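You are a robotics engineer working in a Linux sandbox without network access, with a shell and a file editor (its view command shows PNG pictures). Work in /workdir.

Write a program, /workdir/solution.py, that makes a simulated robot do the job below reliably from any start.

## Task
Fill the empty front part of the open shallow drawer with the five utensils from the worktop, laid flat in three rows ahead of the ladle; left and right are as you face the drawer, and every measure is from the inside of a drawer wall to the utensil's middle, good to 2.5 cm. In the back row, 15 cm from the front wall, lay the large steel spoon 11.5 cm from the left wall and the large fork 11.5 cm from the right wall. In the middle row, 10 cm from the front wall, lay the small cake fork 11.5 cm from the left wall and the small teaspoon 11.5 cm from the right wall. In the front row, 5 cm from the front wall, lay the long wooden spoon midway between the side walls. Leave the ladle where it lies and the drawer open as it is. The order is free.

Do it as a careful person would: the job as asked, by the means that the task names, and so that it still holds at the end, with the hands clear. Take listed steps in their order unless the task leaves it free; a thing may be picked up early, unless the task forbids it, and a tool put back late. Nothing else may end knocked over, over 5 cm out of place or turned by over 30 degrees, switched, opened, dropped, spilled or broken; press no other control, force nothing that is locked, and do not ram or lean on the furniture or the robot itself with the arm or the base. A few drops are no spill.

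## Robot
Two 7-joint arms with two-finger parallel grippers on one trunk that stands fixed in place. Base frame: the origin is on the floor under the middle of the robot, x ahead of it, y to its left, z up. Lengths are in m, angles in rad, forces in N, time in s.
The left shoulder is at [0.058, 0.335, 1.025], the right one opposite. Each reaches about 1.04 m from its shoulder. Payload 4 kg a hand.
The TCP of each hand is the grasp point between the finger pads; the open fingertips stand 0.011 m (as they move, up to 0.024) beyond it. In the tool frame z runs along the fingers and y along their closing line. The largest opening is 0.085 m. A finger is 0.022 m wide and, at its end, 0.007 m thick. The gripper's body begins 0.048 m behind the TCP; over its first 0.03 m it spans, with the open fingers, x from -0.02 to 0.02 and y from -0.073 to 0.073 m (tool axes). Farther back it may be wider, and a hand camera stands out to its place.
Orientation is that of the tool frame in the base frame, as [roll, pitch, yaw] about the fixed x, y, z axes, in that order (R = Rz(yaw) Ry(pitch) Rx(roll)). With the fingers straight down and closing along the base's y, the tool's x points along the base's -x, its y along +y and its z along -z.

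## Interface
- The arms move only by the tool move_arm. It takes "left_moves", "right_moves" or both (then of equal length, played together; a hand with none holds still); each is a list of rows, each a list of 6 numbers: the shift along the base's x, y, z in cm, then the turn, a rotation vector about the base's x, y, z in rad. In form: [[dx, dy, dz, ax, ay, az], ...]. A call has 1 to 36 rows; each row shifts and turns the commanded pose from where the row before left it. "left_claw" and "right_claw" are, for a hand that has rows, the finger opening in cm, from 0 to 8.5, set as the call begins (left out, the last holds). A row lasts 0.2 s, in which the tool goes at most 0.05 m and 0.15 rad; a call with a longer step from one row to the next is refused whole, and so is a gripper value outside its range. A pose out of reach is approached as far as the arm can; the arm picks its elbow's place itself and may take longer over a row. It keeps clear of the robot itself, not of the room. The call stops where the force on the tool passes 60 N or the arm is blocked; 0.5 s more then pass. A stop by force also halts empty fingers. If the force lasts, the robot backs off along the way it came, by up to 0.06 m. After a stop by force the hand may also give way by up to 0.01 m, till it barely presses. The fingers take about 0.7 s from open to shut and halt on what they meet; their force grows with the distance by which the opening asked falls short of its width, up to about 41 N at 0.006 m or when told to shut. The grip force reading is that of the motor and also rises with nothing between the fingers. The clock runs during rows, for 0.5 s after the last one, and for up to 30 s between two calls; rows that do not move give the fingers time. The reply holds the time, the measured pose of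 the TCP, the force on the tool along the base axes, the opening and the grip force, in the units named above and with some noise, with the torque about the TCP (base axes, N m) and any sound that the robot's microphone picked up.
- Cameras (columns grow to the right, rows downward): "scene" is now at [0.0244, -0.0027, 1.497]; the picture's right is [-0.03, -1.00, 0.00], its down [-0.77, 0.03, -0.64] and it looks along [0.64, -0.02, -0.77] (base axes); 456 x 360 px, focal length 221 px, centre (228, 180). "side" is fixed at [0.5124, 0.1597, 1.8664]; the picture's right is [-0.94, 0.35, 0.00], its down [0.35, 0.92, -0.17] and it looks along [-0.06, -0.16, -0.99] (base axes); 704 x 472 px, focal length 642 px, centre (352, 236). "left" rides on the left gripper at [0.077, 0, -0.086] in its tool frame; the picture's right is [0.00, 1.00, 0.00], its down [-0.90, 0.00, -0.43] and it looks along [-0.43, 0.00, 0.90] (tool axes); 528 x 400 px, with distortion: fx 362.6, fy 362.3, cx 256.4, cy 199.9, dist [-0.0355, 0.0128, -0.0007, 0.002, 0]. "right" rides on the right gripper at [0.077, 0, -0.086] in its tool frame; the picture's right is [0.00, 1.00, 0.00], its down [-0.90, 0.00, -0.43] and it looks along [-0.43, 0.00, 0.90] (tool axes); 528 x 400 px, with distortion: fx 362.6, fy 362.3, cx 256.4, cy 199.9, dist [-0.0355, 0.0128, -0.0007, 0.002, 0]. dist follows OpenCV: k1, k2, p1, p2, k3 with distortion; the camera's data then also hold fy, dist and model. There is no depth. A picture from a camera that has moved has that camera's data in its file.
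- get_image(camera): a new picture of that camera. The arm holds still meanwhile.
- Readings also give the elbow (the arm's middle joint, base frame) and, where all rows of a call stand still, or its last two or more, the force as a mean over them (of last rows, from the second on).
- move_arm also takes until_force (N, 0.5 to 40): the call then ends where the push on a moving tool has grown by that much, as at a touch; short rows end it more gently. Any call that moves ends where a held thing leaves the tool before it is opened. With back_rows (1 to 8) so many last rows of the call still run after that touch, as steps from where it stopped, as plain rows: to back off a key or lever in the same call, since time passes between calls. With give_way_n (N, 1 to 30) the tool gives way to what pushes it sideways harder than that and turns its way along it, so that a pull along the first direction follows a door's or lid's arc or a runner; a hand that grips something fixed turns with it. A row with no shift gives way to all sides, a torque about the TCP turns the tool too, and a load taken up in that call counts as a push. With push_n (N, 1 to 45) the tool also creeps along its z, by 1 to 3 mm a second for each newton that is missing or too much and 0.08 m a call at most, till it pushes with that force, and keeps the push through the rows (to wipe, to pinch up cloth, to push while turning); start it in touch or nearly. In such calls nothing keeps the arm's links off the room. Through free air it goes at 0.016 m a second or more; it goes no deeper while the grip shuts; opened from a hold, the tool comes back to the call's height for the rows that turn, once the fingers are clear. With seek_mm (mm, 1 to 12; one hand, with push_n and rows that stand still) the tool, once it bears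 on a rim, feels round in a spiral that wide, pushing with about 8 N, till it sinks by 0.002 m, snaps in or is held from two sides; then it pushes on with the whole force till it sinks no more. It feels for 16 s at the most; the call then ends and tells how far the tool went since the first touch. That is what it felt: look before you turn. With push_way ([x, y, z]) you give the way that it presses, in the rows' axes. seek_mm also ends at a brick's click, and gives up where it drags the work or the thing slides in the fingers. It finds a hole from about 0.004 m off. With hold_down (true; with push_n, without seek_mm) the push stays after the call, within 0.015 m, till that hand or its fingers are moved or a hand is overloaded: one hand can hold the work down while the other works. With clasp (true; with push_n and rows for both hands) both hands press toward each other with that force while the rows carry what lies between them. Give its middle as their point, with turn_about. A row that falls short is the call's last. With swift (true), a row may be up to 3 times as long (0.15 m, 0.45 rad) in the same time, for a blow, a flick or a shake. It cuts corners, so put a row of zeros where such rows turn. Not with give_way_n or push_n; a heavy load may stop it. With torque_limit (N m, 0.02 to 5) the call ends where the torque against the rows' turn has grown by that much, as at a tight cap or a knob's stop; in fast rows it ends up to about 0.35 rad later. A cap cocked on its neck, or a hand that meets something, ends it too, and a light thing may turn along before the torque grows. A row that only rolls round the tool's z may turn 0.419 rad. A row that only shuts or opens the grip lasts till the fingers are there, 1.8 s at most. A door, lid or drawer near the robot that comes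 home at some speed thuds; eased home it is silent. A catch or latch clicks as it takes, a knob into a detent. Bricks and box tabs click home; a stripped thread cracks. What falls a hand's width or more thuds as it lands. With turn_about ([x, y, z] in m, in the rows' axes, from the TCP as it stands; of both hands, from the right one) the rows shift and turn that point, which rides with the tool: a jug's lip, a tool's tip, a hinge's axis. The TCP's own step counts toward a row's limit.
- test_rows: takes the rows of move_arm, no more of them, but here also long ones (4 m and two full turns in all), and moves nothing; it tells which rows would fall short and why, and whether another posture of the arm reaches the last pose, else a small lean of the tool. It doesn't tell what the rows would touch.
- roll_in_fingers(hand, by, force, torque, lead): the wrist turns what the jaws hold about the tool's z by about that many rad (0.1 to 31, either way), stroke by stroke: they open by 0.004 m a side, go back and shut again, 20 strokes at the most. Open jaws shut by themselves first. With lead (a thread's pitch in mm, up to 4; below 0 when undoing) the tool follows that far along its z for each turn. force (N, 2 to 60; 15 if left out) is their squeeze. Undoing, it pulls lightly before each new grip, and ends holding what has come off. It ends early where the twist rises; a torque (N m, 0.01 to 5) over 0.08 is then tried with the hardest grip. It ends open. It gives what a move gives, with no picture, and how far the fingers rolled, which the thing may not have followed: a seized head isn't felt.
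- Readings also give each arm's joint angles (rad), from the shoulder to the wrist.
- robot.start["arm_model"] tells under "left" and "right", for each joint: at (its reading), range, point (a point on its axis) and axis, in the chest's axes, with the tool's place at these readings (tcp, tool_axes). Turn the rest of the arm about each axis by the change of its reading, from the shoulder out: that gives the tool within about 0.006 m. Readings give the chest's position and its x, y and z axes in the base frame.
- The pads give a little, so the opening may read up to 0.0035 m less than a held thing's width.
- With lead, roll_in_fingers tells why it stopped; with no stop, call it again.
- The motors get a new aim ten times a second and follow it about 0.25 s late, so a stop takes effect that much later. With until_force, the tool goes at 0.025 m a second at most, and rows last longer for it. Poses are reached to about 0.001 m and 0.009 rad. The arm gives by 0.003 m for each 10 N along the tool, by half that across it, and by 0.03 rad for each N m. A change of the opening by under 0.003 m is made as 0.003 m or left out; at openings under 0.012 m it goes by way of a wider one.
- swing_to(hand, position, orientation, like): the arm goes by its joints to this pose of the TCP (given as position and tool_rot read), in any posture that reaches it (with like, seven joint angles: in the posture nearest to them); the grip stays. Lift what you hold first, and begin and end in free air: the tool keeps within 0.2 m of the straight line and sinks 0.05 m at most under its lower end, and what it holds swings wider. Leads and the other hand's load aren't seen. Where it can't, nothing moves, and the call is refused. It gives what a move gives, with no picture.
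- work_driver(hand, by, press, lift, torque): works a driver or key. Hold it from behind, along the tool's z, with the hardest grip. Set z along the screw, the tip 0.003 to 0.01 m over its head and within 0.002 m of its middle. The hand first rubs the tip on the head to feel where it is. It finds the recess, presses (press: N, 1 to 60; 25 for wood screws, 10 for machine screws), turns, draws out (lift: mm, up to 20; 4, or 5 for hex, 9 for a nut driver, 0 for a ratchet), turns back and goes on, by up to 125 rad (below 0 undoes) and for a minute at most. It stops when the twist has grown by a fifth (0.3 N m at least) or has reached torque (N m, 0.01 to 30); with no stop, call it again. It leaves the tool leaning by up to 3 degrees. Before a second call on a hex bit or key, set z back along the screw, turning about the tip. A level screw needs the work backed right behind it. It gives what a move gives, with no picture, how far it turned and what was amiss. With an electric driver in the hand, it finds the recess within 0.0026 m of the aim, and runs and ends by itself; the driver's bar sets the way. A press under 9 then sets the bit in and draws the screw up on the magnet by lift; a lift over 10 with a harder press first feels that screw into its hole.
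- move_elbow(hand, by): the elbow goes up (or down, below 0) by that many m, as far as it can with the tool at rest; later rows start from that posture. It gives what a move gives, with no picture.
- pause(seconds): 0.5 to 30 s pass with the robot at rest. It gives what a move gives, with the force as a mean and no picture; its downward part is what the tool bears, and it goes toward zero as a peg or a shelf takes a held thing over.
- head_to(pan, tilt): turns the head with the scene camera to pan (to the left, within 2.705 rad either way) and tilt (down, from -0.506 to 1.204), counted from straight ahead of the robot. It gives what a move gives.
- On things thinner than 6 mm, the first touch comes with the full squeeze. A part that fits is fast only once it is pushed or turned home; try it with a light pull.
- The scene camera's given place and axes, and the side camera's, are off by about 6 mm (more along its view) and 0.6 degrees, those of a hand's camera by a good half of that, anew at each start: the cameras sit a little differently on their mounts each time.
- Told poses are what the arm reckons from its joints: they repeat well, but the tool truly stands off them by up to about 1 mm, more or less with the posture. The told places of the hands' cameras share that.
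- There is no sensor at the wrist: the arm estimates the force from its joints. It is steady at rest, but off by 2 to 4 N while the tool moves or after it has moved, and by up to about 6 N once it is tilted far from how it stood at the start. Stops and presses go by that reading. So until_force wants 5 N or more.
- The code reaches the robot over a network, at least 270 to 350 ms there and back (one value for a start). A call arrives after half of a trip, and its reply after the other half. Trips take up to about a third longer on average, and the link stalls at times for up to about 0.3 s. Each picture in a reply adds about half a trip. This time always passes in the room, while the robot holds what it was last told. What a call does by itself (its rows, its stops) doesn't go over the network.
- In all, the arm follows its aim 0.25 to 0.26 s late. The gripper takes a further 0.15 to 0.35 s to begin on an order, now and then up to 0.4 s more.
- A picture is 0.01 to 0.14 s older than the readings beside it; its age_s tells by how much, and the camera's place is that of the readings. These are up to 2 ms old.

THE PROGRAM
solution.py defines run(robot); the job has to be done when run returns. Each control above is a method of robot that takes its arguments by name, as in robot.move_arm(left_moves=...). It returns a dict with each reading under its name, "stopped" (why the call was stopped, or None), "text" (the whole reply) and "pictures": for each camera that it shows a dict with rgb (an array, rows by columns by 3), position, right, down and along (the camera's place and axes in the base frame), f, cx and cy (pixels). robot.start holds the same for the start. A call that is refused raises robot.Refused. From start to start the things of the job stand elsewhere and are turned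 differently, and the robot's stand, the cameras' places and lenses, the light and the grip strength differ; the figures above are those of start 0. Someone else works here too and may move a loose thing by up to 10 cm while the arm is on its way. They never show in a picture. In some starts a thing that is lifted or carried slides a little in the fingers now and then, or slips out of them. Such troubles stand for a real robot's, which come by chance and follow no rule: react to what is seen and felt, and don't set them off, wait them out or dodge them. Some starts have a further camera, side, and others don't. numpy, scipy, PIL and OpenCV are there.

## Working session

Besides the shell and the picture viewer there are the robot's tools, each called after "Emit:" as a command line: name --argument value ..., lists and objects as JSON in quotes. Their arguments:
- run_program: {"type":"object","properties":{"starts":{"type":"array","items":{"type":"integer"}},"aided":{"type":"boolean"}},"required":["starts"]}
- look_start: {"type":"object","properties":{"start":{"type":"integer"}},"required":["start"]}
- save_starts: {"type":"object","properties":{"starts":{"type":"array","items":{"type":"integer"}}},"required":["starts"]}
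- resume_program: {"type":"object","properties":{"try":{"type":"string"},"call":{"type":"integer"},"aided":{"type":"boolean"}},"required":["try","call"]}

Start 0 reads:
time: 0.0
left_position: [0.4102, 0.2078, 1.1577]
left_tool_rot: [3.141, -0.002, 3.141]
left_contact_force: [0.0, 0.0, 0.0]
left_moment: [0.0, 0.0, 0.0]
left_gripper_width: 0.0852
left_grasp_force: 0.0
left_joint angles: [-0.295, 0.209, -0.812, 1.332, 0.152, 1.663, 2.651]
left_elbow: [0.1382, 0.361, 1.4369]
right_position: [0.3543, -0.1274, 1.1673]
right_tool_rot: [-3.141, 0.0, 3.141]
right_contact_force: [0.0, 0.0, 0.0]
right_moment: [0.0, 0.0, 0.0]
right_gripper_width: 0.0852
right_grasp_force: 0.1
right_joint angles: [0.545, 0.108, -0.065, 1.356, 0.007, 1.677, 2.532]
right_elbow: [0.101, -0.3109, 1.4431]
chest position: [0.0, 0.0001, 1.025]
chest axes: [[1.0, -0.0002, 0.0], [0.0002, 1.0, 0.0], [0.0, 0.0, 1.0]]
head pan, tilt: [-0.033, 0.878]
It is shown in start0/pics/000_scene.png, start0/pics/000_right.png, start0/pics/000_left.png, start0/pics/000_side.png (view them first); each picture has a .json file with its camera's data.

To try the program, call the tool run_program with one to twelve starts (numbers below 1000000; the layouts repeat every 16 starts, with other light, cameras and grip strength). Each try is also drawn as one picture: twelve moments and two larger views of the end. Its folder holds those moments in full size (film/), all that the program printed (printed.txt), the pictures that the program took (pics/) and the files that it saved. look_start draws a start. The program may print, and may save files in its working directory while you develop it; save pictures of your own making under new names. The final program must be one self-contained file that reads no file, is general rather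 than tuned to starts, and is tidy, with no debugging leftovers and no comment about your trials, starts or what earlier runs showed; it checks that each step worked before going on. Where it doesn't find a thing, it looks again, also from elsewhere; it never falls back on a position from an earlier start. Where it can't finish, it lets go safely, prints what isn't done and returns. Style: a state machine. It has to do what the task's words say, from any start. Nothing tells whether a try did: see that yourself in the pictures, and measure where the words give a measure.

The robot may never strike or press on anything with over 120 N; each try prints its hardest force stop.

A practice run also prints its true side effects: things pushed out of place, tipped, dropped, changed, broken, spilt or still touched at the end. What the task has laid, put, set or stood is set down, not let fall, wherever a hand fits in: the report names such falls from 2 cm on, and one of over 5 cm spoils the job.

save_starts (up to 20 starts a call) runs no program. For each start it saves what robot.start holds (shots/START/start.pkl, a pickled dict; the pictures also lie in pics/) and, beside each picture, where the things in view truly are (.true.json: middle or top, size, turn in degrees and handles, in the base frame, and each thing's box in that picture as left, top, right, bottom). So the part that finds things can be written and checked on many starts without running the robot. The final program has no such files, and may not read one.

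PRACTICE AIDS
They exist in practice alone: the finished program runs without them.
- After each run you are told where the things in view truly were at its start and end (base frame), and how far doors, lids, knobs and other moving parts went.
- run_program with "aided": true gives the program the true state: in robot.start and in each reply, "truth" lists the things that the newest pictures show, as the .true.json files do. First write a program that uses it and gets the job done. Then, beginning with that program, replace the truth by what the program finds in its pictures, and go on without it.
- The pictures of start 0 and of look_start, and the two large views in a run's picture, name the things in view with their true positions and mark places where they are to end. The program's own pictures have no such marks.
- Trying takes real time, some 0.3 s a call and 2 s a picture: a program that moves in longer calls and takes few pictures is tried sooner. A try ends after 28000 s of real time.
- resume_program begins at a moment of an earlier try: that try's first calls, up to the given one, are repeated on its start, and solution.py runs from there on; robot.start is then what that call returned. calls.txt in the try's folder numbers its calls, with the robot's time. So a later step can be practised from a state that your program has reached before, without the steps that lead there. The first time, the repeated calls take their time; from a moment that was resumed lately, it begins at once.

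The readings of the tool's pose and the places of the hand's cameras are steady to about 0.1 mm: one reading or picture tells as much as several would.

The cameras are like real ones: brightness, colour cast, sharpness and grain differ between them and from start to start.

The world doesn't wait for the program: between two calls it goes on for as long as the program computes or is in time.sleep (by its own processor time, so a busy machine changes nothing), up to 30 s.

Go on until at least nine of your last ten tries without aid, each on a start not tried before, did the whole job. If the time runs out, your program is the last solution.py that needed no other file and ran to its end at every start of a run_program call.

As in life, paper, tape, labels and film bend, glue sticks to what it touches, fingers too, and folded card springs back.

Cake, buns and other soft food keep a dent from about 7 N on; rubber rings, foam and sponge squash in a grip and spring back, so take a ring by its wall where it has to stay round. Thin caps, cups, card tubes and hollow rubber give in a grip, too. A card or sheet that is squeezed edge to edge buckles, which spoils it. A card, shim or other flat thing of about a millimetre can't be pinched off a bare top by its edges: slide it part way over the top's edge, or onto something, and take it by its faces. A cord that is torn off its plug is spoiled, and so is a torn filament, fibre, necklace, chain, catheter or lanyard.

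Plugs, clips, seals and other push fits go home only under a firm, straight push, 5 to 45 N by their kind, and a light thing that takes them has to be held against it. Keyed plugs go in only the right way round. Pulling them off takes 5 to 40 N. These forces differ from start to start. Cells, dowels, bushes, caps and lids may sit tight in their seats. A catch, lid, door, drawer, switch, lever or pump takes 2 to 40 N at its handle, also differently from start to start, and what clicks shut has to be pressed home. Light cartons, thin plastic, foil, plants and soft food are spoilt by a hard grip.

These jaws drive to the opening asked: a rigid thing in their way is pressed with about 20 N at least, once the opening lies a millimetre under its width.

```bash
cd /workdir; ls -laR . | head -50; for f in start0/pics/*.json; do echo $f; cat $f; echo; done; nproc; free -g; python3 -c "import numpy, scipy, cv2, PIL; print(numpy.__version__, scipy.__version__, cv2.__version__, PIL.__version__)"; python3 --version; pip list 2>/dev/null
```

```text
.:
total 16
drwxr-xr-x  4 agent agent 4096 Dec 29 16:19 .
drwxr-xr-x 22 root  root  4096 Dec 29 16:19 ..
drwxr-xr-x  2 agent agent 4096 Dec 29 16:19 pics
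drwxr-xr-x  3 agent agent 4096 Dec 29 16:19 start0

./pics:
total 8
drwxr-xr-x 2 agent agent 4096 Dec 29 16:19 .
drwxr-xr-x 4 agent agent 4096 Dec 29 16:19 ..

./start0:
total 12
drwxr-xr-x 3 agent agent 4096 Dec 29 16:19 .
drwxr-xr-x 4 agent agent 4096 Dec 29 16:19 ..
drwxr-xr-x 2 agent agent 4096 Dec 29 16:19 pics

./start0/pics:
total 1352
drwxr-xr-x 2 agent agent   4096 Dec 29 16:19 .
drwxr-xr-x 3 agent agent   4096 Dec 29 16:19 ..
-rw-r--r-- 1 agent agent    274 Jan  1  1970 000_left.json
-rw-r--r-- 1 agent agent 253490 Jan  1  1970 000_left.png
-rw-r--r-- 1 agent agent    274 Jan  1  1970 000_right.json
-rw-r--r-- 1 agent agent 269451 Jan  1  1970 000_right.png
-rw-r--r-- 1 agent agent    199 Jan  1  1970 000_scene.json
-rw-r--r-- 1 agent agent 294399 Jan  1  1970 000_scene.png
-rw-r--r-- 1 agent agent    195 Jan  1  1970 000_side.json
-rw-r--r-- 1 agent agent 539763 Jan  1  1970 000_side.png
start0/pics/000_left.json
{"position": [0.3343, 0.2075, 1.2437], "right": [0.0013, 1.0, -0.001], "down": [0.9036, -0.0007, 0.4284], "along": [0.4284, -0.0015, -0.9036], "f": 362.6, "cx": 256.4, "cy": 199.9, "fy": 362.3, "dist": [-0.0355, 0.0128, -0.0007, 0.002, 0], "model": "radial", "age_s": 0.041}
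start0/pics/000_right.json
{"position": [0.2772, -0.1275, 1.2538], "right": [0.001, 1.0, -0.0007], "down": [0.9029, -0.0006, 0.4298], "along": [0.4298, -0.001, -0.9029], "f": 362.6, "cx": 256.4, "cy": 199.9, "fy": 362.3, "dist": [-0.0355, 0.0128, -0.0007, 0.002, 0], "model": "radial", "age_s": 0.026}
start0/pics/000_scene.json
{"position": [0.0244, -0.0027, 1.497], "right": [-0.0331, -0.9995, 0.0], "down": [-0.7692, 0.0255, -0.6385], "along": [0.6382, -0.0211, -0.7696], "f": 220.9, "cx": 228.0, "cy": 180.0, "age_s": 0.029}
start0/pics/000_side.json
{"position": [0.5124, 0.1597, 1.8664], "right": [-0.9356, 0.353, 0.0], "down": [0.348, 0.9223, -0.168], "along": [-0.0593, -0.1572, -0.9858], "f": 642.4, "cx": 352.0, "cy": 236.0, "age_s": 0.092}
2
               total        used        free      shared  buff/cache   available
Mem:               3           0           3           0           0           3
Swap:              0           0           0
2.3.5 1.16.1 4.12.0 12.3.0
Python 3.13.15
```

View /workdir/start0/pics/000_scene.png

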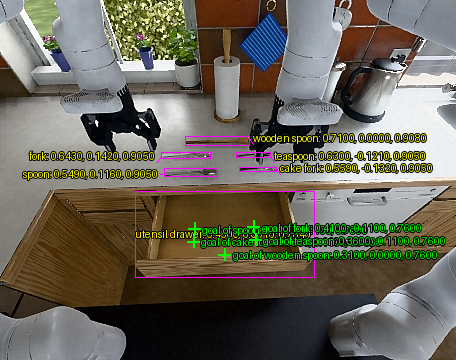

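View /workdir/start0/pics/000_side.png

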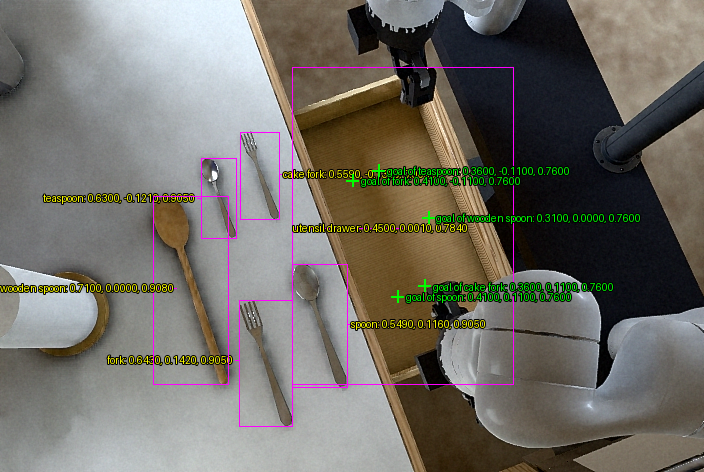

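View /workdir/start0/pics/000_left.png

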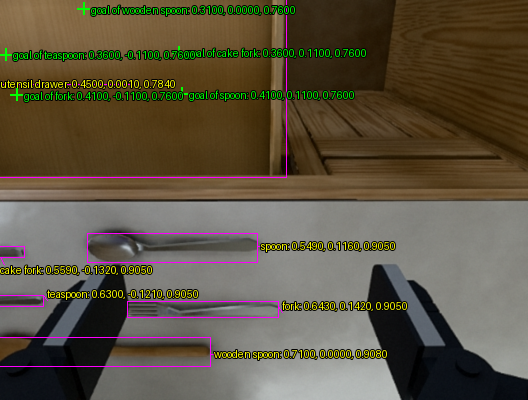

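View /workdir/start0/pics/000_right.png

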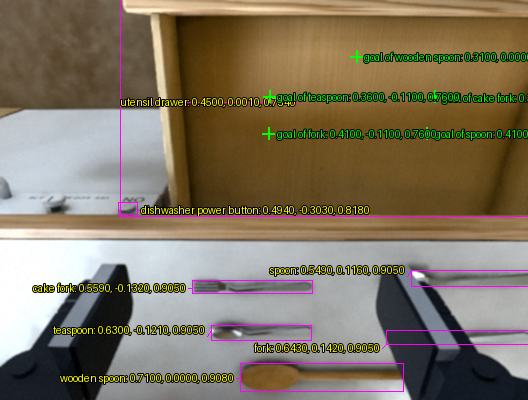

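Emit:
save_starts --starts '[0,1,2,3,4,5,6,7,8,9,10,11,12,13,14,15]'

```text
shots/0: start.pkl, pics/000_scene.true.json, pics/000_right.true.json, pics/000_left.true.json, pics/000_side.true.json
shots/1: start.pkl, pics/000_scene.true.json, pics/000_right.true.json, pics/000_left.true.json, pics/000_side.true.json
shots/2: start.pkl, pics/000_scene.true.json, pics/000_right.true.json, pics/000_left.true.json, pics/000_side.true.json
shots/3: start.pkl, pics/000_scene.true.json, pics/000_right.true.json, pics/000_left.true.json, pics/000_side.true.json
shots/4: start.pkl, pics/000_scene.true.json, pics/000_right.true.json, pics/000_left.true.json, pics/000_side.true.json
shots/5: start.pkl, pics/000_scene.true.json, pics/000_right.true.json, pics/000_left.true.json, pics/000_side.true.json
shots/6: start.pkl, pics/000_scene.true.json, pics/000_right.true.json, pics/000_left.true.json, pics/000_side.true.json
shots/7: start.pkl, pics/000_scene.true.json, pics/000_right.true.json, pics/000_left.true.json, pics/000_side.true.json
shots/8: start.pkl, pics/000_scene.true.json, pics/000_right.true.json, pics/000_left.true.json, pics/000_side.true.json
shots/9: start.pkl, pics/000_scene.true.json, pics/000_right.true.json, pics/000_left.true.json, pics/000_side.true.json
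shots/10: start.pkl, pics/000_scene.true.json, pics/000_right.true.json, pics/000_left.true.json, pics/000_side.true.json
shots/11: start.pkl, pics/000_scene.true.json, pics/000_right.true.json, pics/000_left.true.json, pics/000_side.true.json
shots/12: start.pkl, pics/000_scene.true.json, pics/000_right.true.json, pics/000_left.true.json, pics/000_side.true.json
shots/13: start.pkl, pics/000_scene.true.json, pics/000_right.true.json, pics/000_left.true.json, pics/000_side.true.json
shots/14: start.pkl, pics/000_scene.true.json, pics/000_right.true.json, pics/000_left.true.json, pics/000_side.true.json
shots/15: start.pkl, pics/000_scene.true.json, pics/000_right.true.json, pics/000_left.true.json, pics/000_side.true.json
```

```bash
cd /workdir; ls -R shots/0 shots/1; cat shots/0/pics/*.true.json; python3 -c "
import pickle
s=pickle.load(open('shots/0/start.pkl','rb'))
for k,v in s.items():
    if k=='pictures':
        for c,p in v.items(): print(c,{a:(b if a!='rgb' else b.shape) for a,b in p.items()})
    else: print(k,':',v)
"
```

```text
shots/0:
pics
start.pkl

shots/0/pics:
000_left.json
000_left.png
000_left.true.json
000_right.json
000_right.png
000_right.true.json
000_scene.json
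000_scene.png
000_scene.true.json
000_side.json
000_side.png
000_side.true.json

shots/1:
pics
start.pkl

shots/1/pics:
000_left.json
000_left.png
000_left.true.json
000_right.json
000_right.png
000_right.true.json
000_scene.json
000_scene.png
000_scene.true.json
000_side.json
000_side.png
000_side.true.json
{"time_s": 0.0, "things": [{"name": "spoon", "centre": [0.549, 0.116, 0.905], "size": [0.191, 0.038, 0.01], "yaw": -90.0, "tilt": 0, "foot_top_z": [0.9, 0.91], "box": [87, 233, 257, 262]}, {"name": "pan unit drawer", "top": [0.493, 0.001, 0.764], "size": [0.453, 0.464], "yaw": -90.0}, {"name": "fork", "centre": [0.643, 0.142, 0.905], "size": [0.19, 0.024, 0.01], "yaw": -90.0, "tilt": 0, "foot_top_z": [0.9, 0.91], "box": [127, 301, 278, 317]}, {"name": "cake fork", "centre": [0.559, -0.132, 0.905], "size": [0.145, 0.018, 0.01], "yaw": -90.0, "tilt": 0, "foot_top_z": [0.9, 0.91], "box": [-15, 246, 24, 257]}, {"name": "teaspoon", "centre": [0.63, -0.121, 0.905], "size": [0.131, 0.026, 0.01], "yaw": -90.0, "tilt": 0, "foot_top_z": [0.9, 0.91], "box": [-15, 295, 43, 306]}, {"name": "wooden spoon", "centre": [0.71, 0.0, 0.908], "size": [0.299, 0.048, 0.016], "yaw": -90.0, "tilt": 0, "foot_top_z": [0.9, 0.916], "handles": [[0.71, 0.059, 0.906]], "box": [-15, 337, 210, 366]}, {"name": "dishwasher power button", "centre": [0.494, -0.303, 0.818], "moves": "slides", "axis": [1.0, 0.0, 0.0], "now": -0.0, "shut_open": [0.0, 0.004]}, {"name": "utensil drawer", "centre": [0.45, 0.001, 0.784], "handles": [[0.248, 0.001, 0.756]], "moves": "slides", "axis": [-1.0, 0.0, 0.0], "now": 0.26, "shut_open": [0.0, 0.384], "box": [-16, -8, 286, 177]}]}{"time_s": 0.0, "things": [{"name": "spoon", "centre": [0.549, 0.116, 0.905], "size": [0.191, 0.038, 0.01], "yaw": -90.0, "tilt": 0, "foot_top_z":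 [0.9, 0.91], "box": [411, 270, 531, 286]}, {"name": "pan unit drawer", "top": [0.493, 0.001, 0.764], "size": [0.453, 0.464], "yaw": -90.0}, {"name": "fork", "centre": [0.643, 0.142, 0.905], "size": [0.19, 0.024, 0.01], "yaw": -90.0, "tilt": 0, "foot_top_z": [0.9, 0.91], "box": [386, 330, 530, 344]}, {"name": "cake fork", "centre": [0.559, -0.132, 0.905], "size": [0.145, 0.018, 0.01], "yaw": -90.0, "tilt": 0, "foot_top_z": [0.9, 0.91], "box": [192, 280, 312, 293]}, {"name": "teaspoon", "centre": [0.63, -0.121, 0.905], "size": [0.131, 0.026, 0.01], "yaw": -90.0, "tilt": 0, "foot_top_z": [0.9, 0.91], "box": [211, 325, 311, 340]}, {"name": "wooden spoon", "centre": [0.71, 0.0, 0.908], "size": [0.299, 0.048, 0.016], "yaw": -90.0, "tilt": 0, "foot_top_z": [0.9, 0.916], "handles": [[0.71, 0.059, 0.906]], "box": [240, 363, 403, 391]}, {"name": "dishwasher power button", "centre": [0.494, -0.303, 0.818], "moves": "slides", "axis": [1.0, 0.0, 0.0], "now": -0.0, "shut_open": [0.0, 0.004], "box": [118, 202, 137, 214]}, {"name": "utensil drawer", "centre": [0.45, 0.001, 0.784], "handles": [[0.248, 0.001, 0.756]], "moves": "slides", "axis": [-1.0, 0.0, 0.0], "now": 0.26, "shut_open": [0.0, 0.384], "box": [120, -7, 531, 216]}]}{"time_s": 0.0, "things": [{"name": "spoon", "centre": [0.549, 0.116, 0.905], "size": [0.191, 0.038, 0.01], "yaw": -90.0, "tilt": 0, "foot_top_z": [0.9, 0.91], "box": [164, 168, 217, 176]}, {"name": "pan unit drawer", "top": [0.493, 0.001, 0.764], "size": [0.453, 0.464], "yaw": -90.0}, {"name": "fork", "centre": [0.643, 0.142, 0.905], "size": [0.19, 0.024, 0.01], "yaw": -90.0, "tilt": 0, "foot_top_z": [0.9, 0.91], "box": [161, 152, 210, 158]}, {"name": "cake fork", "centre": [0.559, -0.132, 0.905], "size": [0.145, 0.018, 0.01], "yaw": -90.0, "tilt": 0, "foot_top_z":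 [0.9, 0.91], "box": [239, 167, 276, 171]}, {"name": "teaspoon", "centre": [0.63, -0.121, 0.905], "size": [0.131, 0.026, 0.01], "yaw": -90.0, "tilt": 0, "foot_top_z": [0.9, 0.91], "box": [236, 152, 270, 157]}, {"name": "wooden spoon", "centre": [0.71, 0.0, 0.908], "size": [0.299, 0.048, 0.016], "yaw": -90.0, "tilt": 0, "foot_top_z": [0.9, 0.916], "handles": [[0.71, 0.059, 0.906]], "box": [185, 136, 249, 145]}, {"name": "dishwasher power button", "centre": [0.494, -0.303, 0.818], "moves": "slides", "axis": [1.0, 0.0, 0.0], "now": -0.0, "shut_open": [0.0, 0.004]}, {"name": "utensil drawer", "centre": [0.45, 0.001, 0.784], "handles": [[0.248, 0.001, 0.756]], "moves": "slides", "axis": [-1.0, 0.0, 0.0], "now": 0.26, "shut_open": [0.0, 0.384], "box": [135, 191, 314, 277]}]}{"time_s": 0.0, "things": [{"name": "spoon", "centre": [0.549, 0.116, 0.905], "size": [0.191, 0.038, 0.01], "yaw": -90.0, "tilt": 0, "foot_top_z": [0.9, 0.91], "box": [292, 264, 347, 387]}, {"name": "pan unit drawer", "top": [0.493, 0.001, 0.764], "size": [0.453, 0.464], "yaw": -90.0}, {"name": "fork", "centre": [0.643, 0.142, 0.905], "size": [0.19, 0.024, 0.01], "yaw": -90.0, "tilt": 0, "foot_top_z": [0.9, 0.91], "box": [239, 300, 292, 426]}, {"name": "cake fork", "centre": [0.559, -0.132, 0.905], "size": [0.145, 0.018, 0.01], "yaw": -90.0, "tilt": 0, "foot_top_z": [0.9, 0.91], "box": [240, 132, 279, 219]}, {"name": "teaspoon", "centre": [0.63, -0.121, 0.905], "size": [0.131, 0.026, 0.01], "yaw": -90.0, "tilt": 0, "foot_top_z": [0.9, 0.91], "box": [201, 158, 236, 238]}, {"name": "wooden spoon", "centre": [0.71, 0.0, 0.908], "size": [0.299, 0.048, 0.016], "yaw": -90.0, "tilt": 0, "foot_top_z": [0.9, 0.916], "handles": [[0.71, 0.059, 0.906]], "box": [153, 196, 228, 384]}, {"name": "dishwasher power button",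 "centre": [0.494, -0.303, 0.818], "moves": "slides", "axis": [1.0, 0.0, 0.0], "now": -0.0, "shut_open": [0.0, 0.004]}, {"name": "utensil drawer", "centre": [0.45, 0.001, 0.784], "handles": [[0.248, 0.001, 0.756]], "moves": "slides", "axis": [-1.0, 0.0, 0.0], "now": 0.26, "shut_open": [0.0, 0.384], "box": [292, 67, 513, 384]}]}stopped : None
text : time: 0.0
left_position: [0.4102, 0.2078, 1.1577]
left_tool_rot: [3.141, -0.002, 3.141]
left_contact_force: [0.0, 0.0, 0.0]
left_moment: [0.0, 0.0, 0.0]
left_gripper_width: 0.0852
left_grasp_force: 0.0
left_joint angles: [-0.295, 0.209, -0.812, 1.332, 0.152, 1.663, 2.651]
left_elbow: [0.1382, 0.361, 1.4369]
right_position: [0.3543, -0.1274, 1.1673]
right_tool_rot: [-3.141, 0.0, 3.141]
right_contact_force: [0.0, 0.0, 0.0]
right_moment: [0.0, 0.0, 0.0]
right_gripper_width: 0.0852
right_grasp_force: 0.1
right_joint angles: [0.545, 0.108, -0.065, 1.356, 0.007, 1.677, 2.532]
right_elbow: [0.101, -0.3109, 1.4431]
chest position: [0.0, 0.0001, 1.025]
chest axes: [[1.0, -0.0002, 0.0], [0.0002, 1.0, 0.0], [0.0, 0.0, 1.0]]
head pan, tilt: [-0.033, 0.878]
time : 0.0
left_position : [0.4102, 0.2078, 1.1577]
left_tool_rot : [3.141, -0.002, 3.141]
left_contact_force : [0.0, 0.0, 0.0]
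left_moment : [0.0, 0.0, 0.0]
left_gripper_width : 0.0852
left_grasp_force : 0.0
left_joint angles : [-0.295, 0.209, -0.812, 1.332, 0.152, 1.663, 2.651]
left_elbow : [0.1382, 0.361, 1.4369]
right_position : [0.3543, -0.1274, 1.1673]
right_tool_rot : [-3.141, 0.0, 3.141]
right_contact_force : [0.0, 0.0, 0.0]
right_moment : [0.0, 0.0, 0.0]
right_gripper_width : 0.0852
right_grasp_force : 0.1
right_joint angles : [0.545, 0.108, -0.065, 1.356, 0.007, 1.677, 2.532]
right_elbow : [0.101, -0.3109, 1.4431]
chest position : [0.0, 0.0001, 1.025]
chest axes : [[1.0, -0.0002, 0.0], [0.0002, 1.0, 0.0], [0.0, 0.0, 1.0]]
head pan, tilt : [-0.033, 0.878]
scene {'position': array([ 0.0244, -0.0027,  1.497 ]), 'right': array([-0.0331, -0.9995,  0.    ]), 'down': array([-0.7692,  0.0255, -0.6385]), 'along': array([ 0.6382, -0.0211, -0.7696]), 'f': 220.9, 'cx': 228.0, 'cy': 180.0, 'age_s': 0.029, 'rgb': (360, 456, 3)}
right {'position': array([ 0.2772, -0.1275,  1.2538]), 'right': array([ 1.e-03,  1.e+00, -7.e-04]), 'down': array([ 9.029e-01, -6.000e-04,  4.298e-01]), 'along': array([ 0.4298, -0.001 , -0.9029]), 'f': 362.6, 'cx': 256.4, 'cy': 199.9, 'fy': 362.3, 'dist': array([-0.0355,  0.0128, -0.0007,  0.002 ,  0.    ]), 'model': 'radial', 'age_s': 0.026, 'rgb': (400, 528, 3)}
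left {'position': array([0.3343, 0.2075, 1.2437]), 'right': array([ 0.0013,  1.    , -0.001 ]), 'down': array([ 9.036e-01, -7.000e-04,  4.284e-01]), 'along': array([ 0.4284, -0.0015, -0.9036]), 'f': 362.6, 'cx': 256.4, 'cy': 199.9, 'fy': 362.3, 'dist': array([-0.0355,  0.0128, -0.0007,  0.002 ,  0.    ]), 'model': 'radial', 'age_s': 0.041, 'rgb': (400, 528, 3)}
side {'position': array([0.5124, 0.1597, 1.8664]), 'right': array([-0.9356,  0.353 ,  0.    ]), 'down': array([ 0.348 ,  0.9223, -0.168 ]), 'along': array([-0.0593, -0.1572, -0.9858]), 'f': 642.4, 'cx': 352.0, 'cy': 236.0, 'age_s': 0.092, 'rgb': (472, 704, 3)}
arm_model : {'left': {'at': [-0.29496, 0.21014, -0.81105, 1.33151, 0.15184, 1.664, 2.65081], 'range': [[-3.05433, 3.05433], [-2.19911, 2.19911], [-3.05433, 3.05433], [0.03491, 2.53073], [-3.05433, 3.05433], [-2.04204, 2.04204], [-3.05433, 3.05433]], 'point': [[0.06, 0.33, -0.1284], [0.0584, 0.3351, 0.0], [0.0986, 0.354, 0.2058], [0.1375, 0.3612, 0.4125], [0.3175, 0.2579, 0.4326], [0.4105, 0.208, 0.4424], [0.4102, 0.2078, 0.275]], 'axis': [[0.0, 0.0, -1.0], [-0.2907, 0.9568, 0.0], [0.1996, 0.0606, 0.978], [0.4783, 0.8651, -0.1512], [0.8782, -0.4694, 0.0922], [0.4714, 0.8819, -0.0006], [-0.001, -0.0001, -1.0]], 'slides': [False, False, False, False, False, False, False], 'tcp': [0.4101, 0.2078, 0.1329], 'tool_axes': [[-1.0, 0.0001, 0.001], [0.0001, 1.0, -0.0001], [-0.001, -0.0001, -1.0]]}, 'right': {'at': [0.54437, 0.10786, -0.06475, 1.35647, 0.00716, 1.67674, 2.53335], 'range': [[-3.05433, 3.05433], [-2.19911, 2.19911], [-3.05433, 3.05433], [0.03491, 2.53073], [-3.05433, 3.05433], [-2.04204, 2.04204], [-3.05433, 3.05433]], 'point': [[0.06, -0.33, -0.1284], [0.0628, -0.3346, 0.0], [0.0855, -0.3283, 0.2092], [0.1012, -0.3113, 0.4184], [0.2677, -0.1877, 0.4406],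 [0.354, -0.1274, 0.4519], [0.354, -0.1272, 0.2844]], 'axis': [[0.0, 0.0, 1.0], [-0.5178, 0.8555, 0.0], [-0.0922, -0.0558, -0.9942], [-0.5718, 0.8204, 0.007], [-0.8161, -0.568, -0.1065], [-0.5712, 0.8208, -0.0001], [-0.0007, -0.0003, 1.0]], 'slides': [False, False, False, False, False, False, False], 'tcp': [0.3541, -0.1272, 0.1424], 'tool_axes': [[-1.0, 0.0003, -0.0007], [0.0003, 1.0, 0.0003], [0.0007, 0.0003, -1.0]]}}
```

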